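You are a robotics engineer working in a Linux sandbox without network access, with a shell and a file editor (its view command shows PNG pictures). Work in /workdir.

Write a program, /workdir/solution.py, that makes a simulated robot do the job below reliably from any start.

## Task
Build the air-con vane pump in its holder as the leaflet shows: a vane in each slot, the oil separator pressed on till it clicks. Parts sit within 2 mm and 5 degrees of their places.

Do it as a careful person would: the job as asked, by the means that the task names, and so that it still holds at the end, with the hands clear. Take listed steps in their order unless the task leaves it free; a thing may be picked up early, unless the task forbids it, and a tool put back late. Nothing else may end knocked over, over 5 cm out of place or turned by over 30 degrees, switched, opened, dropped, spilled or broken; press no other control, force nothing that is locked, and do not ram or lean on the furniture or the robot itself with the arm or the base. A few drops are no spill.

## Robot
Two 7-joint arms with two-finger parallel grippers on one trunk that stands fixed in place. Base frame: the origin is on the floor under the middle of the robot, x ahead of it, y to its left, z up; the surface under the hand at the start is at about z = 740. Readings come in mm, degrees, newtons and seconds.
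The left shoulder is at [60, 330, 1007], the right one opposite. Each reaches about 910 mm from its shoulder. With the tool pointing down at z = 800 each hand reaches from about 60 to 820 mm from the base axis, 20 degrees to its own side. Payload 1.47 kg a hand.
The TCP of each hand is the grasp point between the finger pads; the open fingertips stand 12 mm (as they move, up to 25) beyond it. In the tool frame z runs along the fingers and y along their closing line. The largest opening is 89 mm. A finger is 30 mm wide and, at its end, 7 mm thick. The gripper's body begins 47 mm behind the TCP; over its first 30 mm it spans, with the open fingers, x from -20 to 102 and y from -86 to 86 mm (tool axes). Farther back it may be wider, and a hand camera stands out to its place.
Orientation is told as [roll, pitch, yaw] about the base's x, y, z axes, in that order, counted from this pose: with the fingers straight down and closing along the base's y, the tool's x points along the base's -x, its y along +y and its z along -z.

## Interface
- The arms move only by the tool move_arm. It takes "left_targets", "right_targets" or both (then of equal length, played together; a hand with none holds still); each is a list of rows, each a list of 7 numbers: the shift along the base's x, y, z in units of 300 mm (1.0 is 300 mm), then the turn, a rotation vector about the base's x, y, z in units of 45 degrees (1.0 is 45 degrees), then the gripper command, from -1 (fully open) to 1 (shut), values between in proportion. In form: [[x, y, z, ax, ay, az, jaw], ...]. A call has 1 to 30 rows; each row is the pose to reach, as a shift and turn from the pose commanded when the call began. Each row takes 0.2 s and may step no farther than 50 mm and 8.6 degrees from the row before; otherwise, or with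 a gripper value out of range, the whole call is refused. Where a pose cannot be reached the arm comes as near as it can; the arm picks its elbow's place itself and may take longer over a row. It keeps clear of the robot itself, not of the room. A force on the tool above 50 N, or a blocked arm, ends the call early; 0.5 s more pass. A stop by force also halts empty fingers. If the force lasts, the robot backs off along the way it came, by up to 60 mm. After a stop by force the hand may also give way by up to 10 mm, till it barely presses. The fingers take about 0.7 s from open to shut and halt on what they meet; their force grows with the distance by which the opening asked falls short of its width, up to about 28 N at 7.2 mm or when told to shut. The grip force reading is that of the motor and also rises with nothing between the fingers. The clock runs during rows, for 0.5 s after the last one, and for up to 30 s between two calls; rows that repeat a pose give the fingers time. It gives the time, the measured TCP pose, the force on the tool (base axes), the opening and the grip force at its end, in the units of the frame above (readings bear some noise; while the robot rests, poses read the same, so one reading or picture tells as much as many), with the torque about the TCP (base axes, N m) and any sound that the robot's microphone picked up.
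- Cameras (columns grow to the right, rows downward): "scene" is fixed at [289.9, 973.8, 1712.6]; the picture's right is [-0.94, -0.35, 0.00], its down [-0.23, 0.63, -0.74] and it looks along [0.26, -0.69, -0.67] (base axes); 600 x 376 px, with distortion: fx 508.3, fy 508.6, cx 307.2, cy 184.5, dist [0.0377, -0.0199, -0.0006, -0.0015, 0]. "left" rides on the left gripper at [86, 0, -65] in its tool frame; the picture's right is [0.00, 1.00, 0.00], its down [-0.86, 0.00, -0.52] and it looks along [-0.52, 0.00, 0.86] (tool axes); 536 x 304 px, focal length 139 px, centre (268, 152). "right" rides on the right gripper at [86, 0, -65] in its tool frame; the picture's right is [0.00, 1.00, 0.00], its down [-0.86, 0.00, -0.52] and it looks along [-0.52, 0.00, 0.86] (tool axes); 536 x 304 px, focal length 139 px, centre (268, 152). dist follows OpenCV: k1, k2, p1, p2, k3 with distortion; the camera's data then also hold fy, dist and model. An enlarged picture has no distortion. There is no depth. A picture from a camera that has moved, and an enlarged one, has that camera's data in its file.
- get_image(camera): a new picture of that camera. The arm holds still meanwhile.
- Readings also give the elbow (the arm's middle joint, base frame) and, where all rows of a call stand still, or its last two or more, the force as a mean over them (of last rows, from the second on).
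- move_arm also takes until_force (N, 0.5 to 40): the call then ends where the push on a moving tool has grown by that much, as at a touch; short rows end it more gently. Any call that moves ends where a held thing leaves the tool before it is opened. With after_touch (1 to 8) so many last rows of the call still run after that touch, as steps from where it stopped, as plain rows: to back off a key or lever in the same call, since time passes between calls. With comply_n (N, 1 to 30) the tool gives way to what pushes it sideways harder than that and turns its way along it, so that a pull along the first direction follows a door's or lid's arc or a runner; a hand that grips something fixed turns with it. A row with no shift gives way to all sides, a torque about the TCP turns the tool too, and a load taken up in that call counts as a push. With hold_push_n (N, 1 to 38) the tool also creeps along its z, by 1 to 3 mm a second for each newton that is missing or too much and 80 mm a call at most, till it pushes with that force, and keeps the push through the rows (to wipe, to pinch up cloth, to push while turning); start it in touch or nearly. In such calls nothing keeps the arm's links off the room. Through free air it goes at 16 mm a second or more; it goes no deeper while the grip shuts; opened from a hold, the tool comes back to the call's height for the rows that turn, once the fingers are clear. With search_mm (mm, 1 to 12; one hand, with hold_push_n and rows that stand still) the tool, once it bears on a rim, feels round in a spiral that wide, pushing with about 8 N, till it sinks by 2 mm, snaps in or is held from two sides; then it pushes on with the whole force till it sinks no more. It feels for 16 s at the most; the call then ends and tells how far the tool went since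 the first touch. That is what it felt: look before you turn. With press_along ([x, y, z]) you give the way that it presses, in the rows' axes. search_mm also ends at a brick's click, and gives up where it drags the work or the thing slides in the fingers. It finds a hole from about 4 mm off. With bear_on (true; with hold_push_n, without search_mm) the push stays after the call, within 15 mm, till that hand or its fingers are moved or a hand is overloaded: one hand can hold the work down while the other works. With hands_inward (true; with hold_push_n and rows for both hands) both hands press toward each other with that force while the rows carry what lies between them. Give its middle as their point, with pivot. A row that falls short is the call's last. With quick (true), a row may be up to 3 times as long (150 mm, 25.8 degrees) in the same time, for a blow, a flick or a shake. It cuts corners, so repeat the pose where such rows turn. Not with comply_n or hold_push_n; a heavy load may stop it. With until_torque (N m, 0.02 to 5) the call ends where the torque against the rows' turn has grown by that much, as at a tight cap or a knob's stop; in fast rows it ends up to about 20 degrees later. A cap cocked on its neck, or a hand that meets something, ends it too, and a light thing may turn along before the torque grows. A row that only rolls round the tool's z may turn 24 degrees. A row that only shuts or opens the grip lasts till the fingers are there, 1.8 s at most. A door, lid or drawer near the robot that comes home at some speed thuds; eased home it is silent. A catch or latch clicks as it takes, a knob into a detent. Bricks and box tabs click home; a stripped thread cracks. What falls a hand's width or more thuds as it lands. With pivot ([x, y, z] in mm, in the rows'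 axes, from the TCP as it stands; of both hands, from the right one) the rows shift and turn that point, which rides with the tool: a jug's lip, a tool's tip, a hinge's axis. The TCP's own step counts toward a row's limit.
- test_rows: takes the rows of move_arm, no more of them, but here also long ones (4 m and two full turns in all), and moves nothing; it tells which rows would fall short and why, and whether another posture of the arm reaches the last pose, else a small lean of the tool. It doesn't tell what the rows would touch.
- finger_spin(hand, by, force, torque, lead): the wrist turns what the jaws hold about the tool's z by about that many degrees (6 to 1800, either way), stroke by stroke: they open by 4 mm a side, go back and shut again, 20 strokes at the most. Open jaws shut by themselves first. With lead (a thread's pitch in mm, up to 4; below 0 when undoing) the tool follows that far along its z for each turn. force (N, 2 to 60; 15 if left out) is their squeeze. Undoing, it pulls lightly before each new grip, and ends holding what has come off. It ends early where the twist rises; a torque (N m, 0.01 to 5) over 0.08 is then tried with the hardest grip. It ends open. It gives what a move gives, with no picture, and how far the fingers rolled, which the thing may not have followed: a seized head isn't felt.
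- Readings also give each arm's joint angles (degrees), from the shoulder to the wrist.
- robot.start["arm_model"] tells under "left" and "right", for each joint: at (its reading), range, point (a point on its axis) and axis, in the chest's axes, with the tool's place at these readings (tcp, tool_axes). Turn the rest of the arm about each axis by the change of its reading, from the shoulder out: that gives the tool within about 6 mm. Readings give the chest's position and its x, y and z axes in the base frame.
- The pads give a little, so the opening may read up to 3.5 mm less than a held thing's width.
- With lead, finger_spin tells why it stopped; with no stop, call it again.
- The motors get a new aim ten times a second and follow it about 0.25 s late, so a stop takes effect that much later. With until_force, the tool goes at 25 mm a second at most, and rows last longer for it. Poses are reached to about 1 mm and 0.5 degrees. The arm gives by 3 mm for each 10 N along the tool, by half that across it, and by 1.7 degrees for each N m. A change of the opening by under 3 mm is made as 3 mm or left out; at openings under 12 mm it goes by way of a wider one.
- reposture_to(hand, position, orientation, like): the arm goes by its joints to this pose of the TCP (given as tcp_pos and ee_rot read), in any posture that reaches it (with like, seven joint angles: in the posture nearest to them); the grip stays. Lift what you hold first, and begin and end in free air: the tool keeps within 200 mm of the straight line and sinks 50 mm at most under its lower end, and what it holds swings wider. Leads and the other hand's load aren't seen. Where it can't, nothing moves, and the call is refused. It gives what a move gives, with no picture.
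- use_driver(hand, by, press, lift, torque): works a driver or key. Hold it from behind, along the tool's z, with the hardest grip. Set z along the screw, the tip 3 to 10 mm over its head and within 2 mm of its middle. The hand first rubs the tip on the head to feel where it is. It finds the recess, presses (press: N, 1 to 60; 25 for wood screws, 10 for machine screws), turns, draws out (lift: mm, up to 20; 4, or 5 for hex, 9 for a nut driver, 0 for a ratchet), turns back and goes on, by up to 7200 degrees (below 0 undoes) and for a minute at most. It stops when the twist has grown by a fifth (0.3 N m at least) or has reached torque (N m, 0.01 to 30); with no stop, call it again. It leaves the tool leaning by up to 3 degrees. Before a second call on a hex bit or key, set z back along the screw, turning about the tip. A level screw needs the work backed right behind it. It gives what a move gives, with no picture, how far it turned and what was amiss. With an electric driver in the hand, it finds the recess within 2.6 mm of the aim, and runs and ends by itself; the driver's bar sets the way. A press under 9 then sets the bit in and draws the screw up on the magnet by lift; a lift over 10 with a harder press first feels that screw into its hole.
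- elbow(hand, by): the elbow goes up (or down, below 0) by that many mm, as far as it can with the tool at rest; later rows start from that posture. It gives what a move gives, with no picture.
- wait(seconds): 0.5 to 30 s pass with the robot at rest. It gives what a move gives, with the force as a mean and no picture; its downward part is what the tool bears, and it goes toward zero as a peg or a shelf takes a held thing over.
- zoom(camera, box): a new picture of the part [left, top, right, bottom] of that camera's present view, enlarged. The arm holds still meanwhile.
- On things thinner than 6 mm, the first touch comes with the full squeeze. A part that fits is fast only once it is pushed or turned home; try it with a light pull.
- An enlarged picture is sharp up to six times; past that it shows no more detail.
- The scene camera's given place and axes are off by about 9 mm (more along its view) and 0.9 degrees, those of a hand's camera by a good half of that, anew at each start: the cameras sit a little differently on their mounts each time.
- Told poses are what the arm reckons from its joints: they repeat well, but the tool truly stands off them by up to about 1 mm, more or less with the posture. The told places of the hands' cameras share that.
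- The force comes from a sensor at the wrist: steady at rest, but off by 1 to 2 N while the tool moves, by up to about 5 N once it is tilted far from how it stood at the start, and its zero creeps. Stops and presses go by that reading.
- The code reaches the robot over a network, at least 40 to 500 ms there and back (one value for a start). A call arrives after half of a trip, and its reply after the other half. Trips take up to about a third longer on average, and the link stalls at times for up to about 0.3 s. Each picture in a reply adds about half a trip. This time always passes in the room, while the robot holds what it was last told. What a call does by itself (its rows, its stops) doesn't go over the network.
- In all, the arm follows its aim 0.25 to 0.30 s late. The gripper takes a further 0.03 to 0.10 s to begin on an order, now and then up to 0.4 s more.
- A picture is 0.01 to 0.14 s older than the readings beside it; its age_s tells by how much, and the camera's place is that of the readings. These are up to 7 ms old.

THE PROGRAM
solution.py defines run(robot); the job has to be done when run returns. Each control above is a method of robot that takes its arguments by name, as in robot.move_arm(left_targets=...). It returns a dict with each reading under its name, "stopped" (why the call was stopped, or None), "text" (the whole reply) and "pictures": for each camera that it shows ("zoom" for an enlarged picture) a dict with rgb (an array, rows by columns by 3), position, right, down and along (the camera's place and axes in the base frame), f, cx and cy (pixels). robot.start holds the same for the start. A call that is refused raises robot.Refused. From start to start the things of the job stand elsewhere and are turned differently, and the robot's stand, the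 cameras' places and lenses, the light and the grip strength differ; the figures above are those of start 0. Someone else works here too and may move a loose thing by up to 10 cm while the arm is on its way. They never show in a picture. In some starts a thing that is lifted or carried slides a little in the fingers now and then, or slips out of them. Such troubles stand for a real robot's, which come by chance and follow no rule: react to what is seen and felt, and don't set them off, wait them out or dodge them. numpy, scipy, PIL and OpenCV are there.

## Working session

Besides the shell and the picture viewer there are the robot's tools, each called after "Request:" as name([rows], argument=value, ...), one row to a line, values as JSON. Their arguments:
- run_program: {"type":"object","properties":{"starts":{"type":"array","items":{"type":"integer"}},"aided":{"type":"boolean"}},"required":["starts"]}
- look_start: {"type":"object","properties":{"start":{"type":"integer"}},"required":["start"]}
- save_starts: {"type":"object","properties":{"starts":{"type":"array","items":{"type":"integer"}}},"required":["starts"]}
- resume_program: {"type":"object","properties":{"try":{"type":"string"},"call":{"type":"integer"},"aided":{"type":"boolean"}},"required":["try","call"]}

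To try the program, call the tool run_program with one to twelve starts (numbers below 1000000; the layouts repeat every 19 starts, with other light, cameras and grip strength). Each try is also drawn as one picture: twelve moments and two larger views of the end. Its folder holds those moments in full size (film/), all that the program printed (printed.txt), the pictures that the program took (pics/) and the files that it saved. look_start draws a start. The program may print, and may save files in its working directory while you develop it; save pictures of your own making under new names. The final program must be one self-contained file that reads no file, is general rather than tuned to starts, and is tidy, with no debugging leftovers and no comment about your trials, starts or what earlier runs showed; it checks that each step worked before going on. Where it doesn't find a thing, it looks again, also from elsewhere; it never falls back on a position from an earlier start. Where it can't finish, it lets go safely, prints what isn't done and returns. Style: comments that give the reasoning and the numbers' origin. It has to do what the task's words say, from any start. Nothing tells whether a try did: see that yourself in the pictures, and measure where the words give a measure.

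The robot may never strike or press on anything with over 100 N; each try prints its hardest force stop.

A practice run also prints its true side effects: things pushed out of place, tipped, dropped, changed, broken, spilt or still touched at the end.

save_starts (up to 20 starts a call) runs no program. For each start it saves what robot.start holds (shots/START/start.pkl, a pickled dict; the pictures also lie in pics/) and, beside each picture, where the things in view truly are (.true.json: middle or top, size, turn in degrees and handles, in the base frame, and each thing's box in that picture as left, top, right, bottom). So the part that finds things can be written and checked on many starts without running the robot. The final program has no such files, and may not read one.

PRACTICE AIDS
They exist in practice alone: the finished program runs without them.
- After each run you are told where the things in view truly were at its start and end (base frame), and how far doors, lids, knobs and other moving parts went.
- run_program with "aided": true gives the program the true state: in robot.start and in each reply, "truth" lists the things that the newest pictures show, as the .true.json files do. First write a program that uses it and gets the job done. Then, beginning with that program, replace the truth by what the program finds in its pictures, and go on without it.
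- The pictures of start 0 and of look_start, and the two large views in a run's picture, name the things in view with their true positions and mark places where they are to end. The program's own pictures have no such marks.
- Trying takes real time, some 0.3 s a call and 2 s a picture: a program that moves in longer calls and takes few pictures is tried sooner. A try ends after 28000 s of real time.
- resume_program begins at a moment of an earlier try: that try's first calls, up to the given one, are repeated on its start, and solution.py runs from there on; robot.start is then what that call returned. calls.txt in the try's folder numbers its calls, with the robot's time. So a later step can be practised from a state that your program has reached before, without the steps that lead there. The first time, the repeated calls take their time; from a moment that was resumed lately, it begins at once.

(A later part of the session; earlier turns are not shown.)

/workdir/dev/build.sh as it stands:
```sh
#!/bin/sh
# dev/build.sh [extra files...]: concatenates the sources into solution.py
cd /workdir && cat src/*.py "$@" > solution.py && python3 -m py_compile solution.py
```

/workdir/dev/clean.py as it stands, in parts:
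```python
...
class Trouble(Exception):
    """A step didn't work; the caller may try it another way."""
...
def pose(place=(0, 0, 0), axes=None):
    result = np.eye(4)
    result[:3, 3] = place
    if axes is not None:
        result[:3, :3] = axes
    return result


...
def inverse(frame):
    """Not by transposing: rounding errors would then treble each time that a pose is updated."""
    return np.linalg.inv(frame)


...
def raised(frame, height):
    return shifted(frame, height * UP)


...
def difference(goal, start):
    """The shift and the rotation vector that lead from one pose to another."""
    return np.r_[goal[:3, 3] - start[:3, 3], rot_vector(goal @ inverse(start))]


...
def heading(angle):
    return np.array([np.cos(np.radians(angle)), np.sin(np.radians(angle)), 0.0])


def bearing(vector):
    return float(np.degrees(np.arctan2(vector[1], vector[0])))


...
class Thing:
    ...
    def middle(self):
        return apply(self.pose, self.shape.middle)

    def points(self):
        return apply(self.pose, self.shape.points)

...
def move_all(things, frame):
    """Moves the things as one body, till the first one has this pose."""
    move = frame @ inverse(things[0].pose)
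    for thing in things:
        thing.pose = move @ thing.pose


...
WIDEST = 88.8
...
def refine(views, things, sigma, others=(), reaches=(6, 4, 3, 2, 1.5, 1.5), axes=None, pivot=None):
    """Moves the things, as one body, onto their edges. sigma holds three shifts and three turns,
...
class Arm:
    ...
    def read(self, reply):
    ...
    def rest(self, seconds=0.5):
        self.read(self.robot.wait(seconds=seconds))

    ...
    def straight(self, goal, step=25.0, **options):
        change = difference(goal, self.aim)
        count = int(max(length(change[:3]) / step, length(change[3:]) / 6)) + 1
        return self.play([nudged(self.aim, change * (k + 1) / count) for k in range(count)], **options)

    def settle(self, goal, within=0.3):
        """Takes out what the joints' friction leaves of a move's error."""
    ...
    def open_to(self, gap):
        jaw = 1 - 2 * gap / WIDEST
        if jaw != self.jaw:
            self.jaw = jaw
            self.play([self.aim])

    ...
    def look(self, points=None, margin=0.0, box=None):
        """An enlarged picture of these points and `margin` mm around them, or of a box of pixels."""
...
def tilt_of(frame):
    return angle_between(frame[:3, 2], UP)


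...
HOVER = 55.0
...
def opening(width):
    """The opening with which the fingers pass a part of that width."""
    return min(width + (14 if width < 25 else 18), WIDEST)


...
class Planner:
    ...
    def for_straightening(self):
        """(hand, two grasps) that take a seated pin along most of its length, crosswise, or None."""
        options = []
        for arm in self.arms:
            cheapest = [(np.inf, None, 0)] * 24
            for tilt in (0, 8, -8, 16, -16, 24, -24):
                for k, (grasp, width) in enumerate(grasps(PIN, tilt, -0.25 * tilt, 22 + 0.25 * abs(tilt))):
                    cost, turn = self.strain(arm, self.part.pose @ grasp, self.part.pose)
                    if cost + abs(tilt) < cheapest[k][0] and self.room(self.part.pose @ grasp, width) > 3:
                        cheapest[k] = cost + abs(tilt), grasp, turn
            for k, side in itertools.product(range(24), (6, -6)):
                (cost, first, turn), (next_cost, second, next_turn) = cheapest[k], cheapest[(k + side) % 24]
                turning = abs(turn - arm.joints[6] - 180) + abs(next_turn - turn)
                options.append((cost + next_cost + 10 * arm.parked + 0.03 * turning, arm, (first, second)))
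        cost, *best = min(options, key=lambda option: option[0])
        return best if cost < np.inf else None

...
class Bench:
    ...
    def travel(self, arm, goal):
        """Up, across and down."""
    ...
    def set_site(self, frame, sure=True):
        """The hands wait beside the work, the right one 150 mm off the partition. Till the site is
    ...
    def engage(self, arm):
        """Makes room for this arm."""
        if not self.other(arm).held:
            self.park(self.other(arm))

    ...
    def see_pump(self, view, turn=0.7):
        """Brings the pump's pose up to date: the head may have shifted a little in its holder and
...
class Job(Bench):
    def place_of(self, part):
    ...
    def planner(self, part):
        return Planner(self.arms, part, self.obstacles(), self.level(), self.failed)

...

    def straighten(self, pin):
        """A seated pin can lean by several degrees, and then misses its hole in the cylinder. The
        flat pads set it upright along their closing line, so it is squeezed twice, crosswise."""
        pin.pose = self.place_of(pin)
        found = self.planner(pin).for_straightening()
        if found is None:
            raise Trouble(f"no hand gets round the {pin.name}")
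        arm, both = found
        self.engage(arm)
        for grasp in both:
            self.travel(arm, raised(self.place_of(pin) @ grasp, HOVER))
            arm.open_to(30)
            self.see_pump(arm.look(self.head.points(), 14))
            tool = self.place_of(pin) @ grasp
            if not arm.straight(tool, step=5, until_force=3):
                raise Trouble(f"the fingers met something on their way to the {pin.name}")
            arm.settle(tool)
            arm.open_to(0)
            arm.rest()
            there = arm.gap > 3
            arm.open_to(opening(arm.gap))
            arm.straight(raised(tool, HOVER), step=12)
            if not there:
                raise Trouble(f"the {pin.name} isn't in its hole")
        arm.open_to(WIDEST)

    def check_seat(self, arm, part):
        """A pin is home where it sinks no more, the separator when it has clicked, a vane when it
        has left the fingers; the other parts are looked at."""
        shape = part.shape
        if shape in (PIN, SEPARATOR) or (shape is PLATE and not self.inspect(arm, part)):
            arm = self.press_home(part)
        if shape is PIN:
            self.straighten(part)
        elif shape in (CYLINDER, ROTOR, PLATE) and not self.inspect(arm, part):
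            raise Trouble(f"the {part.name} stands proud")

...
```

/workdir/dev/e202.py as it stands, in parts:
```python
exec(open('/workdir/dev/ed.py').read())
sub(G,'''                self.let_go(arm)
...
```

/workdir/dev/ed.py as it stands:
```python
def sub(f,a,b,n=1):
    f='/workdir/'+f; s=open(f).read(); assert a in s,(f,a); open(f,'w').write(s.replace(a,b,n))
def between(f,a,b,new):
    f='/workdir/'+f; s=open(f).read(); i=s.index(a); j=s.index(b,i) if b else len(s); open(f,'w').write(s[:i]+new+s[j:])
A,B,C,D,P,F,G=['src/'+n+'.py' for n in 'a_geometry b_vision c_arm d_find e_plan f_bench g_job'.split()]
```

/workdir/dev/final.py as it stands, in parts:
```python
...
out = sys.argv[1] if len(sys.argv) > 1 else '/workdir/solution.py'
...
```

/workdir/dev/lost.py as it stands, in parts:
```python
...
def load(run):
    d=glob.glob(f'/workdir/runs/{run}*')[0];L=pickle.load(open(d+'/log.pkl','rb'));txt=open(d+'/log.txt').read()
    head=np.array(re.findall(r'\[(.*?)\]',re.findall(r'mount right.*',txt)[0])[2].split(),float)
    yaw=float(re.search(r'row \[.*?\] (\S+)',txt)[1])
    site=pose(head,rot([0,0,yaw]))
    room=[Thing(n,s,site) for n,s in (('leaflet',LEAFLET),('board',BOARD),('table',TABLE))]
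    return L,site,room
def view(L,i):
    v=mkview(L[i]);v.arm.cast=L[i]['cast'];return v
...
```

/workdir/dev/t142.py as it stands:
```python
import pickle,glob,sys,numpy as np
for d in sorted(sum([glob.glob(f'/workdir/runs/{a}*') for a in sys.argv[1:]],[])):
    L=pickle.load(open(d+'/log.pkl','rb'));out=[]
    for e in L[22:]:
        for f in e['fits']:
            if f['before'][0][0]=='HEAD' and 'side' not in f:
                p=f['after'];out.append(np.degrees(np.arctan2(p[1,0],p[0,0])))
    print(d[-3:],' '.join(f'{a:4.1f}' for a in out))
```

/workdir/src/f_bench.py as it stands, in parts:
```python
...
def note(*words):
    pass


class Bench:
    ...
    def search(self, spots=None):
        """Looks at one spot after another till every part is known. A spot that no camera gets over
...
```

Request:
run_program(starts=[167,165,159,158])

```text
start 167: the program ran to its end; ended at 788 s after 509 calls; force stops 0; side effects: none; picture: runs/036_start167/film.png
truly, at the start (base frame, mm): dowel pin middle [577.0, 105.0, 779.0], turned -90.0 degrees; dowel pin middle [632.0, 105.0, 779.0], turned -90.0 degrees; oval-bore cylinder middle [492.0, 170.0, 765.0], turned -14.0 degrees; slotted rotor middle [773.0, -143.0, 799.0], turned -107.0 degrees; sliding vane middle [597.0, -110.0, 770.0], turned -90.0 degrees; sliding vane middle [597.0, -148.0, 770.0], turned -90.0 degrees; sliding vane middle [597.0, -186.0, 770.0], turned -90.0 degrees; sliding vane middle [597.0, -224.0, 770.0], turned -90.0 degrees; sliding vane middle [597.0, -262.0, 770.0], turned -90.0 degrees; compressor rear plate middle [733.0, -303.0, 762.0], turned 26.0 degrees; oil separator middle [480.0, -179.0, 758.0], turned -18.0 degrees; compressor front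 head middle [647.0, -10.0, 776.0], turned -90.0 degrees
truly, at the end (base frame, mm): dowel pin middle [685.0, -9.0, 816.0], turned -89.0 degrees; oval-bore cylinder middle [647.0, -10.0, 816.0], turned -88.0 degrees; compressor rear plate middle [647.0, -10.0, 847.0], turned 93.0 degrees; oil separator middle [647.0, -10.0, 864.0], turned -30.0 degrees; yellow patch lead middle [605.0, 740.0, 742.0]; yellow banana plug middle [738.0, 714.0, 746.0], turned 90.0 degrees
The pump is built.

start 165: the program ran to its end; ended at 982 s after 648 calls; force stops 0; side effects: none; picture: runs/036_start165/film.png
truly, at the start (base frame, mm): dowel pin middle [527.0, 205.0, 779.0], turned -90.0 degrees; dowel pin middle [582.0, 205.0, 779.0], turned -90.0 degrees; oval-bore cylinder middle [460.0, 308.0, 767.0], turned 160.0 degrees; slotted rotor middle [687.0, 137.0, 799.0], turned 74.0 degrees; sliding vane middle [547.0, -10.0, 770.0], turned -90.0 degrees; sliding vane middle [547.0, -48.0, 770.0], turned -90.0 degrees; sliding vane middle [547.0, -86.0, 770.0], turned -90.0 degrees; sliding vane middle [547.0, -124.0, 770.0], turned -90.0 degrees; sliding vane middle [547.0, -162.0, 770.0], turned -90.0 degrees; compressor rear plate middle [633.0, -141.0, 765.0], turned -97.0 degrees; oil separator middle [400.0, -103.0, 758.0], turned -58.0 degrees; compressor front head middle [597.0, 90.0, 776.0], turned -90.0 degrees; red work board middle [627.0, 90.0, 766.0], turned -90.0 degrees
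truly, at the end (base frame, mm): dowel pin middle [559.0, 92.0, 816.0], turned -106.0 degrees; dowel pin middle [635.0, 89.0, 816.0], turned -107.0 degrees; oval-bore cylinder middle [597.0, 90.0, 816.0], turned 88.0 degrees; slotted rotor middle [597.0, 90.0, 805.0], turned 49.0 degrees; sliding vane middle [613.0, 83.0, 816.0], turned -23.0 degrees; sliding vane middle [608.0, 103.0, 816.0], turned -131.0 degrees; sliding vane middle [588.0, 105.0, 816.0], turned -59.0 degrees; sliding vane middle [579.0, 86.0, 816.0], turned 13.0 degrees; sliding vane middle [595.0, 70.0, 816.0], turned -95.0 degrees; compressor rear plate middle [597.0, 90.0, 847.0], turned -92.0 degrees; oil separator middle [597.0, 90.0, 864.0], turned -151.0 degrees; yellow patch lead middle [556.0, 840.0, 742.0]
The pump is built.

start 159: the program ran to its end; ended at 1715 s after 831 calls; force stops 0; side effects: none; picture: runs/036_start159/film.png
truly, at the start (base frame, mm): dowel pin middle [527.0, 55.0, 779.0], turned -90.0 degrees; dowel pin middle [582.0, 55.0, 779.0], turned -90.0 degrees; oval-bore cylinder middle [547.0, 187.0, 770.0], turned -144.0 degrees; slotted rotor middle [613.0, -179.0, 799.0], turned 48.0 degrees; sliding vane middle [547.0, -160.0, 770.0], turned -90.0 degrees; sliding vane middle [547.0, -198.0, 770.0], turned -90.0 degrees; sliding vane middle [547.0, -236.0, 770.0], turned -90.0 degrees; sliding vane middle [547.0, -274.0, 770.0], turned -90.0 degrees; sliding vane middle [547.0, -312.0, 770.0], turned -90.0 degrees; compressor rear plate middle [588.0, -397.0, 753.0], turned -133.0 degrees; oil separator middle [715.0, -216.0, 770.0], turned -88.0 degrees; compressor front head middle [597.0, -60.0, 776.0], turned -90.0 degrees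; red work board middle [627.0, -60.0, 766.0], turned -90.0 degrees
truly, at the end (base frame, mm): dowel pin middle [559.0, -60.0, 816.0], turned -106.0 degrees; dowel pin middle [635.0, -60.0, 816.0], turned -105.0 degrees; oval-bore cylinder middle [597.0, -60.0, 816.0], turned -90.0 degrees; slotted rotor middle [597.0, -60.0, 805.0], turned 56.0 degrees; compressor rear plate middle [597.0, -60.0, 847.0], turned -90.0 degrees; oil separator middle [597.0, -60.0, 864.0], turned -73.0 degrees; yellow patch lead middle [555.0, 690.0, 742.0]; yellow banana plug middle [688.0, 664.0, 746.0], turned 90.0 degrees; yellow banana plug middle [688.0, 716.0, 746.0], turned 90.0 degrees
The pump is built.

start 158: the program ran to its end; ended at 1429 s after 758 calls; force stops 0; side effects: none; picture: runs/036_start158/film.png
truly, at the start (base frame, mm): dowel pin middle [527.0, 205.0, 779.0], turned -90.0 degrees; dowel pin middle [582.0, 205.0, 779.0], turned -90.0 degrees; oval-bore cylinder middle [496.0, 299.0, 770.0], turned -49.0 degrees; slotted rotor middle [709.0, 284.0, 799.0], turned -107.0 degrees; sliding vane middle [547.0, -10.0, 770.0], turned -90.0 degrees; sliding vane middle [547.0, -48.0, 770.0], turned -90.0 degrees; sliding vane middle [547.0, -86.0, 770.0], turned -90.0 degrees; sliding vane middle [547.0, -124.0, 770.0], turned -90.0 degrees; sliding vane middle [547.0, -162.0, 770.0], turned -90.0 degrees; compressor rear plate middle [637.0, -110.0, 765.0], turned -36.0 degrees; oil separator middle [722.0, 169.0, 770.0], turned 49.0 degrees; compressor front head middle [597.0, 90.0, 776.0], turned -90.0 degrees; red work board middle [627.0, 90.0, 766.0], turned -90.0 degrees
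truly, at the end (base frame, mm): dowel pin middle [560.0, 90.0, 816.0], turned -105.0 degrees; dowel pin middle [636.0, 90.0, 816.0], turned -90.0 degrees; oval-bore cylinder middle [598.0, 90.0, 816.0], turned -90.0 degrees; slotted rotor middle [598.0, 90.0, 805.0], turned -92.0 degrees; sliding vane middle [608.0, 103.0, 816.0], turned -127.0 degrees; sliding vane middle [588.0, 104.0, 816.0], turned -56.0 degrees; sliding vane middle [581.0, 85.0, 816.0], turned 16.0 degrees; sliding vane middle [597.0, 73.0, 816.0], turned -92.0 degrees; sliding vane middle [614.0, 84.0, 816.0], turned -19.0 degrees; compressor rear plate middle [598.0, 90.0, 847.0], turned -90.0 degrees; oil separator middle [598.0, 90.0, 864.0], turned 33.0 degrees; yellow patch lead middle [556.0, 840.0, 742.0]
The pump is built.
```

```bash
cd /workdir && python3 dev/t142.py 036; for d in runs/036_*; do echo "== ${d##*start} $(grep -E 'TROUBLE' $d/log.txt | sed -E 's/.*TROUBLE the //' | tr '\n' ';' | cut -c1-400)"; grep -B1 -A3 " squared " $d/log.txt | cut -c1-170; done
```

```text
158 -0.2 -0.1 -0.4 -0.3 -0.5 -0.3 -1.6 -2.3 -2.5 -2.1 -2.2 -0.9 -1.5 -1.6 -1.5 -1.7 -1.6 -1.3 -1.8 -1.3 -1.4 -1.2 -1.1 -0.7 -1.2 -0.7 -1.2 -1.3 -1.3 -1.5 -1.7
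159 -0.3 -0.5 -0.2 -0.2 -0.2 -0.2  0.5  1.2  1.6  1.6  1.9  0.8  0.2  0.0  0.1  0.7  0.8  0.3  0.3 -0.0  0.3  0.2  0.4  0.3  0.4  0.6  1.0  1.0
165 -0.4 -0.2 -0.1 -0.0  0.0 -0.4 -2.2 -2.5 -2.5 -2.1 -2.6 -2.7 -2.5 -2.2 -2.6 -2.0 -2.1 -2.4 -2.2 -2.4 -2.1 -2.6 -3.3 -3.6 -3.7 -3.6 -2.9 -2.7
167  0.5  1.0 -0.2  0.4  0.4  0.5  1.9  2.5  2.6  3.3  4.9  3.8  4.1  4.4  4.0  4.3  4.0  3.6  3.9  3.4  3.6  3.9  4.2  4.2
== 158 vane 3 has slipped out of the fingers;[752s c417 v71] TROUBLE no hand can take the vane 3 as it lies;vane 3 has shifted in the fingers;vane 3 has slipped out of the fingers;rear plate has slipped out of the fingers;
[393s c248 v45] down [ 0.38 -0.32 -0.34  0.08 -0.1  -0.08] [-3.   1.8  3.9] short -0.34
[394s c249 v45] squared 2.07 -0.22 -2.22 -0.19 [-1.7  1.1  3.7]
[400s c254 v46] pump [ 0.49 -0.44 -0.07  0.    0.   -0.64] 0.79
[400s c254 v46] inspect cylinder [ 0.   -0.18  0.13 -0.06  0.05  0.96] 0.79
[405s c257 v47] measure rotor [708.7  283.61 752.  ] [-0.   -0.   36.92] 0.74
== 159 vane 3 has slipped out of the fingers;[735s c405 v70] TROUBLE no hand can take the vane 3 as it lies;[802s c425 v73] TROUBLE no hand can take the vane 3 as it lies;vane 3 has slipped out of the fingers;[1074s c501 v89] TROUBLE no hand can take the vane 3 as it lies;vane 4 has slipped out of the fingers;oil separator has slipped out of the fingers;
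[402s c242 v45] down [ 0.38 -0.63  0.26  0.03 -0.16 -0.03] [-2.5  0.8  2.1] short 0.26
[403s c243 v45] squared -2.21 -0.35 1.90 179.86 [-1.1 -0.5  3.6]
[409s c248 v46] pump [-0.02 -0.8   0.02  0.    0.    1.13] 0.73
[409s c248 v46] inspect cylinder [-0.15  0.13 -0.01  0.15 -0.21 -0.41] 0.83
[419s c252 v47] measure rotor [ 612.61 -178.73  752.1 ] [ 0.   -0.   47.89] 0.72
== 165 oil separator can't be put in as it is held;
[420s c259 v47] down [ 0.32 -0.16  0.07 -0.03  0.13  0.15] [-1.6  1.1  0.5] short 0.07
[421s c260 v47] squared 2.30 -0.16 -2.61 -0.46 [-2.2  1.   2.6]
[427s c265 v48] pump [-0.13 -0.38  0.01  0.    0.   -2.51] 0.75
[427s c265 v48] inspect cylinder [-0.07 -0.02 -0.22 -0.08 -0.04  1.17] 0.67
[431s c268 v49] measure rotor [686.38 137.73 752.16] [-0.    0.    2.52] 0.74
== 167 
[397s c242 v44] down [ 0.19 -0.28  0.57  0.06 -0.11  0.16] [-1.3 -1.   2.7] short 0.57
[398s c243 v44] squared -4.63 0.44 4.91 0.46 [-1.3 -1.5  3.8]
[405s c248 v45] pump [0.46 0.37 0.03 0.   0.   3.4 ] 0.84
[405s c248 v45] inspect cylinder [-0.1  -0.11  0.13 -0.24  0.13 -2.11] 0.81
[410s c251 v46] measure rotor [ 773.27 -142.45  752.05] [-0.   -0.   37.78] 0.75
```

```bash
cd /workdir && cat > dev/t143.py <<'EOF'
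exec(open('/workdir/dev/lost.py').read().split("if __name__")[0])
import os
for d in sorted(sum([glob.glob(f'/workdir/runs/{a}*') for a in sys.argv[1:]],[])):
    L,site,room=load(os.path.basename(d));txt=open(d+'/log.txt').read();out=[]
    for i,e in enumerate(L):
        if i<24 or not e['fits'] or e['fits'][0]['before'][0][0]!='HEAD': continue
        fit=e['fits'][0]
        if len(fit['before'])>3: break
        v=view(L,i);built=[Thing(n,globals()[n],p) for n,p in fit['before']]
        others=[Thing(n,globals()[n],p) for n,p in fit['others']]
        f,s=refine([v],built,[2,2,0.3,0,0,6],others,reaches=(12,9,6,4,3,2,1.5,1.5))
        sq=re.search(rf' v{i}\] squeezed \S+ \[(.*?)\] \[(.*?)\]',txt);tag=''
        if sq:
            y=e['tool'][:3,1];y=y*np.sign(y[1]);miss=np.array(sq[2].split(),float)[:3];frc=np.array(sq[1].split(),float)
            tag=f"S{e['side'][0]}({abs(y[1]):.1f},{miss@y:+.1f},{frc@y:+.1f}N)"
        elif re.search(rf' v{i}\] touch',txt): tag='P'
        elif re.search(rf' v{i}\] down',txt): tag='D'
        out.append(f"{bearing(f[:3,0]):+.1f} {tag}")
    print(d[-3:],' '.join(out))
EOF
python3 dev/t143.py 035 036
```

```text
158 -0.5 D -0.3 P -0.4 Sl(1.0,-0.3,+0.1N) +0.1 Sl(0.0,-0.0,-0.3N) +1.3  +0.2 D +0.0 P -0.3 Sl(0.9,-0.4,-1.0N) -0.7 Sl(0.5,+0.1,-0.4N) -1.6 D -2.3 
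159 -0.2 D -0.5 P -0.5 Sr(0.7,-0.1,-0.1N) -0.6 Sr(0.7,+0.8,+0.8N) -0.5 D -0.3 P -0.2 Sr(0.0,-0.0,+0.0N) -1.9 Sr(1.0,-0.2,-0.4N) -2.4 D -4.3 
160 +1.2 D -0.5 P -0.3 Sr(1.0,-0.6,-0.4N) -0.5 Sr(0.2,+0.3,+0.1N) -0.6 D -0.7 P -0.8 Sr(0.0,+0.3,+2.7N) -0.7 Sr(1.0,+0.4,+0.4N) -1.3 D -0.5 
161 -0.3 D -0.0 P +0.0 Sl(0.5,-0.1,-0.1N) -0.0 Sl(0.9,-0.1,-0.2N) -0.0 D +0.1 P +0.0 Sl(0.7,+0.1,+0.4N) -1.6 Sl(0.7,-0.0,-0.6N) -0.5 D -0.3 
162 +0.4  +0.2 D -0.1 P +0.0 Sl(1.0,-0.1,-0.0N) -0.4 Sl(0.0,+0.0,-0.6N) -0.7 D -1.1 P -1.0 Sl(0.3,+0.2,-0.5N) -0.3 Sl(1.0,-0.0,+0.7N) -1.2 D -1.7 
163 +0.0 D +0.4 P +0.4 Sl(0.9,+0.2,+0.1N) -0.2 Sl(0.5,-0.6,+0.4N) +1.2 D +1.9 P +1.2 Sl(0.7,-0.0,+0.3N) -0.2 Sl(0.7,-0.4,-0.4N) -0.3 D +1.1 
164 -0.2 D -0.4 P -0.4 Sl(1.0,-0.4,+0.3N) +0.5 Sl(0.3,+0.3,-0.7N) -1.0 D -1.8 P -2.0 Sl(0.5,-0.1,-0.3N) -0.8 Sl(0.9,+0.5,+1.0N) -1.9 D -0.8 
165 -0.0 D +0.1 P +0.0 Sl(1.0,-0.1,+0.1N) +0.1 Sl(0.3,-0.2,+0.3N) +0.4 D +1.0 P +0.8 Sl(0.0,-0.1,+0.6N) +1.3 Sl(1.0,+0.1,+0.0N) +2.1 D +3.8 
166 -0.4 D +0.3 P +0.4 Sl(0.9,+0.1,-0.7N) +0.7 Sl(0.5,+0.1,+0.7N) +0.5 D +0.2 P +0.3 Sl(0.7,+0.2,+0.1N) +0.7 Sl(0.7,+0.6,-0.3N) +0.7 D +0.2 
167 -0.3 D +1.0 P +0.9 Sr(1.0,+0.0,+0.2N) +0.6 Sr(0.2,-0.3,-0.0N) +2.9 D +2.7 P +2.6 Sr(0.0,+0.1,+1.3N) +3.0 Sr(1.0,+0.4,+0.5N) +3.9 D +7.3 
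168 -0.3 D +0.1 P +0.0 Sl(1.0,-0.2,-1.1N) +0.3 Sl(0.3,-0.3,+0.3N) -0.0 D -0.7 P -0.3 Sl(0.3,+0.8,+0.7N) +0.2 Sl(1.0,-0.4,-0.2N) +0.3 D +1.2 
169 +0.3 D +0.4 P +0.3 Sl(1.0,-0.1,+0.0N) +0.9 Sl(0.2,-0.1,-2.0N) +0.1 D +0.2 P +0.0 Sl(0.3,-0.2,-0.2N) +2.2 Sl(1.0,+0.4,+0.2N) +0.4 D -1.0 
158 -0.5 D -0.3 P -0.5 Sl(1.0,-0.3,+0.1N) -0.1 Sl(0.0,-0.6,+0.2N) -2.0 D -2.5 P -2.5 Sl(0.3,-1.2,+0.3N) -2.0 Sl(1.0,-0.1,-0.2N) -2.2 D -0.9 
159 -0.1 D -0.2 P -0.1 Sr(0.7,+0.1,-0.4N) +0.1 Sr(0.7,+0.6,-0.1N) +2.3 D +2.3 P +2.2 Sr(0.7,+0.1,-0.5N) +1.6 Sr(0.7,+0.3,+0.4N) +2.0 D +0.8 
165 -0.1 D +0.0 P -0.0 Sl(1.0,-0.9,-0.6N) -0.6 Sl(0.3,+0.6,+0.1N) -2.5 D -2.6 P -2.5 Sl(0.5,-0.6,-3.8N) -2.0 Sl(0.8,-0.1,+0.2N) -2.7 D -2.7 
167 -0.6 D +0.6 P +0.4 Sr(1.0,+0.1,+0.4N) +0.5 Sr(0.3,-0.3,-0.6N) +2.5 D +2.6 P +2.7 Sr(0.0,+0.5,+0.3N) +3.4 Sr(1.0,+0.0,+0.9N) +5.2 D +3.9 
```

```bash
cd /workdir && cp src_v9/*.py src/ && cat > dev/e203.py <<'EOF'
exec(open('/workdir/dev/ed.py').read())
sub(P,'''        """(hand, two grasps) that take a seated pin along most of its length, crosswise, or None."""''',
'''        """(hand, two grasps) that take a seated pin along most of its length, crosswise, or None.
        The second one closes along the head's rim rather than toward its middle."""''')
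sub(P,'''                options.append((cost + next_cost + 10 * arm.parked + 0.03 * turning, arm, (first, second)))
''','''                cost += next_cost + 10 * arm.parked + 0.03 * turning + 30 * abs(heading(15 * (k + side))[1])
                options.append((cost, arm, (first, second)))
''')
between(G,'    def straighten(self, pin):','    def check_seat','''    def straighten(self, pin):
        """A seated pin can lean by several degrees, and then misses its hole in the cylinder. The
        flat pads set it upright along their closing line, so it is squeezed twice, crosswise.
        The head turns in its round holder under 1 N at the pin, so the fingers shut where the pin
        belongs with the head square on the board: the last squeeze leaves it that way."""
        pin.pose = self.place_of(pin)
        found = self.planner(pin).for_straightening()
        if found is None:
            raise Trouble(f"no hand gets round the {pin.name}")
        arm, both = found
        self.engage(arm)
        for grasp in both:
            self.travel(arm, raised(pin.pose @ grasp, HOVER))
            arm.open_to(30)
            self.see_pump(arm.look(self.head.points(), 14))
            square = pose(self.head.pose[:3, 3], self.site[:3, :3])
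            tool = square @ inverse(self.head.pose) @ self.place_of(pin) @ grasp
            if not arm.straight(tool, step=5, until_force=3):
                raise Trouble(f"the fingers met something on their way to the {pin.name}")
            arm.settle(tool)
            arm.open_to(0)
            arm.rest()
            note("squeezed", arm.gap, arm.force, difference(arm.tool, tool))
            there = arm.gap > 3
            arm.open_to(opening(arm.gap))
            arm.straight(raised(tool, HOVER), step=12)
            if not there:
                raise Trouble(f"the {pin.name} isn't in its hole")
        move_all([self.head, *self.fitted], square)
        pin.pose = self.place_of(pin)
        arm.open_to(WIDEST)

''')
EOF
python3 dev/e203.py && python3 dev/final.py dev/clean.py && cat > dev/t144.py <<'EOF'
exec(open('/workdir/dev/off.py').read())
import types
class R:
    def __init__(s,n): s.start=pickle.load(open(f'/workdir/shots/{n}/start.pkl','rb')); s.Refused=Exception
for n,(hx,hy) in {0:(647,90),1:(697,90),5:(647,-10),7:(597,-60),8:(647,-60),9:(697,140),2:(597,90),12:(597,40)}.items():
    j=Job(R(n));j.set_site(pose([hx,hy,798]));j.head.pose=j.site.copy();out=[]
    for p in j.pins:
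        p.pose=j.place_of(p)
        arm,(a,b)=j.planner(p).for_straightening()
        out.append((arm.side,np.round([abs(a[1,1]),abs(b[1,1])],2),round(180-tilt_of(a)),round(180-tilt_of(b))))
        j.fitted.append(p)
    print(n,out)
EOF
python3 dev/t144.py
```

```text
unused global WOOD
2416 lines; over 120: 0 longest 120
0 [('left', array([0., 1.]), 0, 0), ('left', array([0., 1.]), 0, 0)]
1 [('left', array([0., 1.]), 16, 8), ('left', array([0., 1.]), 0, 0)]
5 [('right', array([0., 1.]), 8, 8), ('right', array([0., 1.]), 0, 0)]
7 [('right', array([0., 1.]), 0, 0), ('right', array([0., 1.]), 0, 0)]
8 [('right', array([0., 1.]), 0, 0), ('right', array([0., 1.]), 0, 0)]
9 [('left', array([0., 1.]), 8, 8), ('left', array([0., 1.]), 0, 0)]
2 [('left', array([0., 1.]), 0, 0), ('left', array([0., 1.]), 0, 0)]
12 [('left', array([0., 1.]), 0, 0), ('left', array([0., 1.]), 0, 0)]
```

```bash
cd /workdir && grep -E "TROUBLE|drag|on it|plan vane 3|patch 3|heard|passing|offered" runs/036_start159/log.txt | sed -n 1,44p | cut -c1-190; echo; grep -B8 -A6 "can't be put in" runs/036_start165/log.txt | cut -c1-170
```

```text
[552s c345 v57] plan vane 3 right [-6.    0.   48.75] 0.00 24 4
[576s c359 v58]    # move_arm heard: thud stopped in row 11 (right hand): the held thing left the tool; the commanded pose is now the measured one
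[576s c359 v58] TROUBLE the vane 3 has slipped out of the fingers
[591s c370 v61] patch 3 [ 546.46 -235.75  769.81] 5 (0.25 [ 546.53 -239.41  760.05] 90.00 ['vane 3'])
[647s c387 v67] patch 3 [ 505.44 -120.5   753.91] 5 (0.95 [ 505.97 -121.85  753.78] 90.00 ['vane 3'])
[687s c396 v70] patch 3 [ 505.97 -121.85  753.78] 5 (0.94 [ 505.69 -121.29  753.81] 90.00 ['vane 3'])
[687s c396 v70] drag left 0.00 [-8.  0.  0.]
[731s c401 v70] on it [ 0.11 -0.31  0.53  0.08  0.06  0.2 ]
[732s c402 v70] dragged [-5.69 -0.51  0.23 -0.17 -0.27  0.2 ] [1.5 0.1 5.1]
[735s c405 v70] TROUBLE no hand can take the vane 3 as it lies
[755s c417 v73] patch 3 [ 497.69 -121.29  753.81] 5 (0.95 [ 499.94 -122.03  753.79] 90.00 ['vane 3'])
[755s c417 v73] drag left 0.00 [-6.13  5.14  0.  ]
[797s c421 v73] on it [ 0.06 -0.37  0.45  0.13 -0.15  0.1 ]
[798s c422 v73] dragged [-5.64  4.73  0.35 -0.02 -0.28  0.1 ] [ 0.4 -0.3  3.1]
[802s c425 v73] TROUBLE no hand can take the vane 3 as it lies
[821s c437 v76] patch 3 [ 493.81 -116.89  753.79] 5 (0.94 [ 495.09 -117.73  754.19] 90.00 ['vane 3'])
[821s c437 v76] plan vane 3 right [ 0.   23.41  3.  ] 90.00 0 15
[866s c446 v77] passing [ 7.5   0.   48.75] 0.00 45.02 45.02
[884s c448 v77]    # move_arm heard: thud stopped in row 29 (right hand): the held thing left the tool; the commanded pose is now the measured one
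[884s c448 v77] TROUBLE the vane 3 has slipped out of the fingers
[900s c459 v80] patch 3 [ 546.86 -235.36  769.83] 5 (0.25 [ 547.08 -231.72  754.06] 90.00 ['vane 3'])
[967s c479 v86] patch 3 [500.91   0.76 753.93] 5 (0.89 [500.98  -0.79 754.02] 90.00 ['vane 3'])
[1026s c492 v89] patch 3 [500.98  -0.79 754.02] 5 (0.82 [500.84  -1.21 753.37] 90.00 ['vane 3'])
[1026s c492 v89] drag left 0.00 [-1.39  7.88  0.  ]
[1070s c497 v89] on it [ 0.86 -0.89  0.77  0.28 -0.15 -0.2 ]
[1071s c498 v89] dragged [-1.04  6.41  0.97  0.16 -0.23 -0.3 ] [ 0.1 -0.5  2.3]
[1074s c501 v89] TROUBLE no hand can take the vane 3 as it lies
[1097s c515 v92] patch 3 [499.45   6.67 753.37] 5 (0.90 [500.72   5.77 753.83] 90.00 ['vane 3'])
[1097s c515 v92] plan vane 3 right [ 0.   23.77  3.  ] 90.00 0 15
[1146s c527 v93] passing [ 7.5   0.   48.75] 0.00 44.97 44.97
[1175s c536 v95] offered [ 0.95  0.16 -0.34  0.82 -0.7   0.82] 0.93
[1270s c596 v99]    # move_arm heard: thud stopped in row 8 (right hand): the held thing left the tool; the commanded pose is now the measured one
[1270s c596 v99] TROUBLE the vane 4 has slipped out of the fingers
[1285s c607 v102] patch 3 [ 546.73 -273.66  769.81] 5 (0.25 [ 546.56 -277.57  760.67] 90.00 ['vane 4'])
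[1344s c624 v108] patch 3 [ 597.15 -154.24  769.58] 5 (0.66 [ 597.65 -154.73  769.57] 0.00 ['vane 4'])
[1384s c633 v111] patch 3 [ 597.65 -154.73  769.57] 5 (0.77 [ 596.8  -154.99  769.62] 0.00 ['vane 4'])
[1624s c775 v129] TROUBLE the oil separator has slipped out of the fingers
[1706s c827 v136]    # move_arm heard: snap

[879s c580 v84] down [ 0.02  0.57  7.67 -0.19 -0.04  0.22] [0.4 0.5 0. ] short 7.67
[880s c581 v84] down [-0.08  0.67  7.67 -0.19 -0.04  0.22] [0.2 0.6 0.2] short 7.67
[882s c582 v84] down [-0.08  0.37  6.57 -0.19 -0.04  0.22] [-0.1  0.4 -0.1] short 6.57
[887s c587 v84] down [-0.36  0.77  6.27  0.    0.01 -0.08] [0.1 0.  0.1] short 6.27
[888s c588 v84] down [-0.16  0.67  6.37  0.02 -0.09 -0.18] [ 0.1 -0.1  0. ] short 6.37
[890s c589 v84] down [-0.16  0.77  6.07  0.    0.01 -0.08] [-0.4  0.5  0. ] short 6.07
[894s c594 v85] in hand [-0.43 -0.18 -0.06 -0.02  0.07 -0.  ] 0.20 39.70 [-0.2  0.  -0.2]
[894s c594 v85] free [ -2.41  -0.02  -2.68  -0.07 -16.14   0.01] 0.74
[894s c594 v85] TROUBLE the oil separator can't be put in as it is held
[910s c603 v86] measure oil separator [412.01  39.3  740.23] [ 0.   -0.   56.96] 0.92
[910s c603 v86] plan oil separator left [ 0.    0.   28.09] 0.00 0 40
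[922s c606 v87] measure oil separator [412.5   40.36 740.28] [-0.    0.   56.75] 0.86
[932s c614 v87] gripped oil separator 39.70 40 [-0.4  0.1 -0.4]
[934s c615 v87] lifted 39.70 [-0.1  0.4 -1. ]
[939s c619 v88] in hand [-0.07  0.02 -0.29 -0.04  0.31  0.  ] 0.75 39.70 [-0.2  0.2 -1. ]
```

```bash
cd /workdir && dev/build.sh dev/dbg.py
```

```text
(no output)
```

Request:
run_program(starts=[167,165,170,171,172,173,174,175,176,177])

```text
start 167: the program ran to its end; ended at 884 s after 579 calls; force stops 0; side effects: none; picture: runs/037_start167/film.png
truly, at the start (base frame, mm): dowel pin middle [577.0, 105.0, 779.0], turned -90.0 degrees; dowel pin middle [632.0, 105.0, 779.0], turned -90.0 degrees; oval-bore cylinder middle [492.0, 170.0, 765.0], turned -14.0 degrees; slotted rotor middle [773.0, -143.0, 799.0], turned -107.0 degrees; sliding vane middle [597.0, -110.0, 770.0], turned -90.0 degrees; sliding vane middle [597.0, -148.0, 770.0], turned -90.0 degrees; sliding vane middle [597.0, -186.0, 770.0], turned -90.0 degrees; sliding vane middle [597.0, -224.0, 770.0], turned -90.0 degrees; sliding vane middle [597.0, -262.0, 770.0], turned -90.0 degrees; compressor rear plate middle [733.0, -303.0, 762.0], turned 26.0 degrees; oil separator middle [480.0, -179.0, 758.0], turned -18.0 degrees; compressor front head middle [647.0, -10.0, 776.0], turned -90.0 degrees
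truly, at the end (base frame, mm): dowel pin middle [609.0, -10.0, 816.0], turned -105.0 degrees; dowel pin middle [685.0, -10.0, 816.0], turned -90.0 degrees; oval-bore cylinder middle [647.0, -10.0, 816.0], turned -90.0 degrees; compressor rear plate middle [647.0, -10.0, 847.0], turned 90.0 degrees; oil separator middle [647.0, -10.0, 864.0], turned -3.0 degrees; yellow patch lead middle [605.0, 740.0, 742.0]; yellow banana plug middle [738.0, 714.0, 746.0], turned 90.0 degrees
The pump is built.

start 165: the program ran to its end; ended at 862 s after 570 calls; force stops 0; side effects: none; picture: runs/037_start165/film.png
truly, at the start (base frame, mm): dowel pin middle [527.0, 205.0, 779.0], turned -90.0 degrees; dowel pin middle [582.0, 205.0, 779.0], turned -90.0 degrees; oval-bore cylinder middle [460.0, 308.0, 767.0], turned 160.0 degrees; slotted rotor middle [687.0, 137.0, 799.0], turned 74.0 degrees; sliding vane middle [547.0, -10.0, 770.0], turned -90.0 degrees; sliding vane middle [547.0, -48.0, 770.0], turned -90.0 degrees; sliding vane middle [547.0, -86.0, 770.0], turned -90.0 degrees; sliding vane middle [547.0, -124.0, 770.0], turned -90.0 degrees; sliding vane middle [547.0, -162.0, 770.0], turned -90.0 degrees; compressor rear plate middle [633.0, -141.0, 765.0], turned -97.0 degrees; oil separator middle [400.0, -103.0, 758.0], turned -58.0 degrees; compressor front head middle [597.0, 90.0, 776.0], turned -90.0 degrees; red work board middle [627.0, 90.0, 766.0], turned -90.0 degrees
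truly, at the end (base frame, mm): dowel pin middle [559.0, 90.0, 816.0], turned -104.0 degrees; dowel pin middle [635.0, 89.0, 816.0], turned -105.0 degrees; oval-bore cylinder middle [597.0, 90.0, 816.0], turned 89.0 degrees; slotted rotor middle [597.0, 90.0, 805.0], turned 52.0 degrees; sliding vane middle [613.0, 84.0, 816.0], turned -20.0 degrees; sliding vane middle [608.0, 104.0, 816.0], turned -128.0 degrees; sliding vane middle [587.0, 104.0, 816.0], turned -56.0 degrees; sliding vane middle [579.0, 85.0, 816.0], turned 16.0 degrees; sliding vane middle [596.0, 73.0, 816.0], turned -92.0 degrees; compressor rear plate middle [597.0, 90.0, 847.0], turned -91.0 degrees; oil separator middle [597.0, 90.0, 864.0], turned -112.0 degrees; yellow patch lead middle [556.0, 840.0, 742.0]
The pump is built.

start 170: the program ran to its end; ended at 1092 s after 582 calls; force stops 0; side effects: none; picture: runs/037_start170/film.png
truly, at the start (base frame, mm): dowel pin middle [527.0, 55.0, 779.0], turned -90.0 degrees; dowel pin middle [582.0, 55.0, 779.0], turned -90.0 degrees; oval-bore cylinder middle [700.0, 160.0, 770.0], turned 122.0 degrees; slotted rotor middle [637.0, 45.0, 799.0], turned -165.0 degrees; sliding vane middle [547.0, -160.0, 770.0], turned -90.0 degrees; sliding vane middle [547.0, -198.0, 770.0], turned -90.0 degrees; sliding vane middle [547.0, -236.0, 770.0], turned -90.0 degrees; sliding vane middle [547.0, -274.0, 770.0], turned -90.0 degrees; sliding vane middle [547.0, -312.0, 770.0], turned -90.0 degrees; compressor rear plate middle [723.0, -211.0, 765.0], turned -88.0 degrees; oil separator middle [595.0, -285.0, 770.0], turned 157.0 degrees; compressor front head middle [597.0, -60.0, 776.0], turned -90.0 degrees
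truly, at the end (base frame, mm): dowel pin middle [634.0, -60.0, 816.0], turned -84.0 degrees; oval-bore cylinder middle [597.0, -60.0, 816.0], turned 90.0 degrees; slotted rotor middle [597.0, -60.0, 805.0], turned -161.0 degrees; compressor rear plate middle [597.0, -60.0, 847.0], turned -90.0 degrees; oil separator middle [597.0, -60.0, 864.0], turned 158.0 degrees; yellow patch lead middle [555.0, 690.0, 742.0]; yellow banana plug middle [688.0, 664.0, 746.0], turned 90.0 degrees; yellow banana plug middle [688.0, 716.0, 746.0], turned 90.0 degrees
The pump is built.

start 171: the program ran to its end; ended at 1258 s after 776 calls; force stops 0; side effects: none; picture: runs/037_start171/film.png
truly, at the start (base frame, mm): dowel pin middle [577.0, 205.0, 779.0], turned -90.0 degrees; dowel pin middle [632.0, 205.0, 779.0], turned -90.0 degrees; oval-bore cylinder middle [702.0, 347.0, 770.0], turned -40.0 degrees; slotted rotor middle [511.0, 214.0, 787.0], turned -9.0 degrees; sliding vane middle [597.0, -10.0, 770.0], turned -90.0 degrees; sliding vane middle [597.0, -48.0, 770.0], turned -90.0 degrees; sliding vane middle [597.0, -86.0, 770.0], turned -90.0 degrees; sliding vane middle [597.0, -124.0, 770.0], turned -90.0 degrees; sliding vane middle [597.0, -162.0, 770.0], turned -90.0 degrees; compressor rear plate middle [768.0, -51.0, 765.0], turned 105.0 degrees; oil separator middle [772.0, -159.0, 770.0], turned -172.0 degrees; compressor front head middle [647.0, 90.0, 776.0], turned -90.0 degrees; red work board middle [677.0, 90.0, 766.0], turned -90.0 degrees
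truly, at the end (base frame, mm): dowel pin middle [685.0, 90.0, 816.0], turned -105.0 degrees; oval-bore cylinder middle [647.0, 90.0, 816.0], turned -90.0 degrees; slotted rotor middle [647.0, 90.0, 805.0], turned -19.0 degrees; sliding vane middle [657.0, 104.0, 816.0], turned -127.0 degrees; sliding vane middle [636.0, 105.0, 816.0], turned -55.0 degrees; sliding vane middle [663.0, 84.0, 816.0], turned -19.0 degrees; compressor rear plate middle [647.0, 90.0, 847.0], turned 90.0 degrees; oil separator middle [647.0, 90.0, 864.0], turned -96.0 degrees; yellow patch lead middle [605.0, 840.0, 742.0]
The pump is built.

start 172: the program ran to its end; ended at 1438 s after 713 calls; force stops 0; side effects: none; picture: runs/037_start172/film.png
truly, at the start (base frame, mm): oval-bore cylinder middle [735.0, 358.0, 770.0], turned 78.0 degrees; slotted rotor middle [844.0, 243.0, 799.0], turned 30.0 degrees; sliding vane middle [647.0, -10.0, 770.0], turned -90.0 degrees; sliding vane middle [647.0, -48.0, 770.0], turned -90.0 degrees; sliding vane middle [647.0, -86.0, 770.0], turned -90.0 degrees; sliding vane middle [647.0, -124.0, 770.0], turned -90.0 degrees; sliding vane middle [647.0, -162.0, 770.0], turned -90.0 degrees; compressor rear plate middle [819.0, -8.0, 765.0], turned -149.0 degrees; oil separator middle [614.0, -252.0, 758.0], turned 45.0 degrees
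truly, at the end (base frame, mm): dowel pin middle [735.0, 91.0, 816.0], turned -90.0 degrees; oval-bore cylinder middle [697.0, 91.0, 816.0], turned 90.0 degrees; sliding vane middle [714.0, 85.0, 816.0], turned -17.0 degrees; sliding vane middle [708.0, 107.0, 816.0], turned 55.0 degrees; sliding vane middle [686.0, 105.0, 816.0], turned -53.0 degrees; sliding vane middle [680.0, 85.0, 816.0], turned -161.0 degrees; sliding vane middle [697.0, 70.0, 816.0], turned -89.0 degrees; compressor rear plate middle [697.0, 91.0, 847.0], turned -90.0 degrees; oil separator middle [697.0, 91.0, 864.0], turned 30.0 degrees
The pump is built.

start 173: the program ran to its end; ended at 999 s after 547 calls; force stops 0; side effects: none; picture: runs/037_start173/film.png
truly, at the start (base frame, mm): dowel pin middle [527.0, 205.0, 779.0], turned -90.0 degrees; dowel pin middle [582.0, 205.0, 779.0], turned -90.0 degrees; oval-bore cylinder middle [469.0, 128.0, 768.0], turned 27.0 degrees; slotted rotor middle [747.0, 177.0, 799.0], turned -129.0 degrees; sliding vane middle [547.0, -10.0, 770.0], turned -90.0 degrees; sliding vane middle [547.0, -48.0, 770.0], turned -90.0 degrees; sliding vane middle [547.0, -86.0, 770.0], turned -90.0 degrees; sliding vane middle [547.0, -124.0, 770.0], turned -90.0 degrees; sliding vane middle [547.0, -162.0, 770.0], turned -90.0 degrees; compressor rear plate middle [474.0, -192.0, 763.0], turned 173.0 degrees; oil separator middle [666.0, -200.0, 765.0], turned 28.0 degrees; compressor front head middle [597.0, 90.0, 776.0], turned -90.0 degrees; red work board middle [627.0, 90.0, 766.0], turned -90.0 degrees
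truly, at the end (base frame, mm): dowel pin middle [635.0, 91.0, 816.0], turned -89.0 degrees; oval-bore cylinder middle [597.0, 90.0, 816.0], turned -89.0 degrees; slotted rotor middle [597.0, 90.0, 805.0], turned -162.0 degrees; sliding vane middle [607.0, 104.0, 816.0], turned -125.0 degrees; sliding vane middle [580.0, 84.0, 816.0], turned 18.0 degrees; sliding vane middle [597.0, 73.0, 816.0], turned -90.0 degrees; compressor rear plate middle [597.0, 90.0, 847.0], turned -88.0 degrees; oil separator middle [597.0, 90.0, 864.0], turned 106.0 degrees; yellow patch lead middle [555.0, 840.0, 742.0]
The pump is built.

start 174: the program ran to its end; ended at 931 s after 593 calls; force stops 0; side effects: none; picture: runs/037_start174/film.png
truly, at the start (base frame, mm): dowel pin middle [577.0, 155.0, 779.0], turned -90.0 degrees; dowel pin middle [632.0, 155.0, 779.0], turned -90.0 degrees; oval-bore cylinder middle [647.0, 245.0, 770.0], turned 168.0 degrees; slotted rotor middle [782.0, 142.0, 799.0], turned -144.0 degrees; sliding vane middle [597.0, -60.0, 770.0], turned -90.0 degrees; sliding vane middle [597.0, -98.0, 770.0], turned -90.0 degrees; sliding vane middle [597.0, -136.0, 770.0], turned -90.0 degrees; sliding vane middle [597.0, -174.0, 770.0], turned -90.0 degrees; sliding vane middle [597.0, -212.0, 770.0], turned -90.0 degrees; compressor rear plate middle [524.0, -123.0, 764.0], turned -167.0 degrees; oil separator middle [617.0, -275.0, 758.0], turned -49.0 degrees; compressor front head middle [647.0, 40.0, 776.0], turned -90.0 degrees
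truly, at the end (base frame, mm): dowel pin middle [685.0, 39.0, 816.0], turned -90.0 degrees; oval-bore cylinder middle [647.0, 39.0, 816.0], turned 89.0 degrees; slotted rotor middle [647.0, 40.0, 805.0], turned -164.0 degrees; compressor rear plate middle [647.0, 39.0, 847.0], turned -92.0 degrees; oil separator middle [647.0, 39.0, 864.0], turned -52.0 degrees; yellow patch lead middle [605.0, 790.0, 742.0]
The pump is built.

start 175: the program ran to its end; ended at 1230 s after 638 calls; force stops 0; side effects: none; picture: runs/037_start175/film.png
truly, at the start (base frame, mm): dowel pin middle [627.0, 205.0, 779.0], turned -90.0 degrees; dowel pin middle [682.0, 205.0, 779.0], turned -90.0 degrees; oval-bore cylinder middle [556.0, 34.0, 766.0], turned -137.0 degrees; slotted rotor middle [564.0, 267.0, 787.0], turned -141.0 degrees; sliding vane middle [647.0, -10.0, 770.0], turned -90.0 degrees; sliding vane middle [647.0, -48.0, 770.0], turned -90.0 degrees; sliding vane middle [647.0, -86.0, 770.0], turned -90.0 degrees; sliding vane middle [647.0, -124.0, 770.0], turned -90.0 degrees; sliding vane middle [647.0, -162.0, 770.0], turned -90.0 degrees; compressor rear plate middle [730.0, -77.0, 765.0], turned -66.0 degrees; oil separator middle [645.0, -212.0, 758.0], turned -56.0 degrees; compressor front head middle [697.0, 90.0, 776.0], turned -90.0 degrees; red work board middle [727.0, 90.0, 766.0], turned -90.0 degrees
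truly, at the end (base frame, mm): dowel pin middle [735.0, 91.0, 816.0], turned -104.0 degrees; oval-bore cylinder middle [697.0, 91.0, 816.0], turned -90.0 degrees; slotted rotor middle [697.0, 91.0, 805.0], turned -163.0 degrees; sliding vane middle [680.0, 86.0, 816.0], turned 17.0 degrees; sliding vane middle [696.0, 73.0, 816.0], turned -91.0 degrees; sliding vane middle [713.0, 85.0, 816.0], turned 161.0 degrees; sliding vane middle [707.0, 104.0, 816.0], turned -127.0 degrees; sliding vane middle [687.0, 104.0, 816.0], turned -55.0 degrees; compressor rear plate middle [697.0, 91.0, 847.0], turned -90.0 degrees; oil separator middle [697.0, 91.0, 864.0], turned -86.0 degrees
The pump is built.

start 176: the program ran to its end; ended at 1031 s after 550 calls; force stops 0; side effects: none; picture: runs/037_start176/film.png
truly, at the start (base frame, mm): dowel pin middle [577.0, 105.0, 779.0], turned -90.0 degrees; dowel pin middle [632.0, 105.0, 779.0], turned -90.0 degrees; oval-bore cylinder middle [776.0, 234.0, 770.0], turned 91.0 degrees; slotted rotor middle [510.0, 83.0, 787.0], turned 116.0 degrees; sliding vane middle [597.0, -110.0, 770.0], turned -90.0 degrees; sliding vane middle [597.0, -148.0, 770.0], turned -90.0 degrees; sliding vane middle [597.0, -186.0, 770.0], turned -90.0 degrees; sliding vane middle [597.0, -224.0, 770.0], turned -90.0 degrees; sliding vane middle [597.0, -262.0, 770.0], turned -90.0 degrees; compressor rear plate middle [546.0, -341.0, 753.0], turned -73.0 degrees; oil separator middle [552.0, -210.0, 770.0], turned 132.0 degrees; compressor front head middle [647.0, -10.0, 776.0], turned -90.0 degrees; red work board middle [677.0, -10.0, 766.0], turned -90.0 degrees
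truly, at the end (base frame, mm): dowel pin middle [684.0, -10.0, 816.0], turned -89.0 degrees; oval-bore cylinder middle [646.0, -10.0, 816.0], turned 91.0 degrees; slotted rotor middle [647.0, -10.0, 805.0], turned 126.0 degrees; sliding vane middle [656.0, 4.0, 816.0], turned -126.0 degrees; sliding vane middle [636.0, 4.0, 816.0], turned -54.0 degrees; sliding vane middle [630.0, -16.0, 816.0], turned 19.0 degrees; sliding vane middle [647.0, -27.0, 816.0], turned -89.0 degrees; sliding vane middle [663.0, -15.0, 816.0], turned -17.0 degrees; compressor rear plate middle [647.0, -10.0, 847.0], turned -89.0 degrees; oil separator middle [647.0, -10.0, 864.0], turned 148.0 degrees; yellow patch lead middle [606.0, 740.0, 742.0]; yellow banana plug middle [738.0, 714.0, 746.0], turned 90.0 degrees
The pump is built.

start 177: the program ran to its end; ended at 1040 s after 576 calls; force stops 0; side effects: none; picture: runs/037_start177/film.png
truly, at the start (base frame, mm): oval-bore cylinder middle [496.0, 299.0, 770.0], turned -49.0 degrees; slotted rotor middle [709.0, 284.0, 799.0], turned -107.0 degrees; sliding vane middle [547.0, -10.0, 770.0], turned -90.0 degrees; sliding vane middle [547.0, -48.0, 770.0], turned -90.0 degrees; sliding vane middle [547.0, -86.0, 770.0], turned -90.0 degrees; sliding vane middle [547.0, -124.0, 770.0], turned -90.0 degrees; sliding vane middle [547.0, -162.0, 770.0], turned -90.0 degrees; compressor rear plate middle [637.0, -110.0, 765.0], turned -36.0 degrees; oil separator middle [722.0, 169.0, 770.0], turned 50.0 degrees; compressor front head middle [597.0, 90.0, 776.0], turned -90.0 degrees; red work board middle [627.0, 90.0, 766.0], turned -90.0 degrees
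truly, at the end (base frame, mm): dowel pin middle [559.0, 90.0, 816.0], turned -75.0 degrees; dowel pin middle [635.0, 91.0, 816.0], turned -111.0 degrees; oval-bore cylinder middle [597.0, 91.0, 816.0], turned -89.0 degrees; slotted rotor middle [597.0, 91.0, 805.0], turned -90.0 degrees; sliding vane middle [597.0, 74.0, 816.0], turned -90.0 degrees; sliding vane middle [614.0, 85.0, 816.0], turned -17.0 degrees; compressor rear plate middle [597.0, 91.0, 847.0], turned -89.0 degrees; oil separator middle [597.0, 91.0, 864.0], turned 36.0 degrees; yellow patch lead middle [555.0, 840.0, 742.0]
The pump is built.
```

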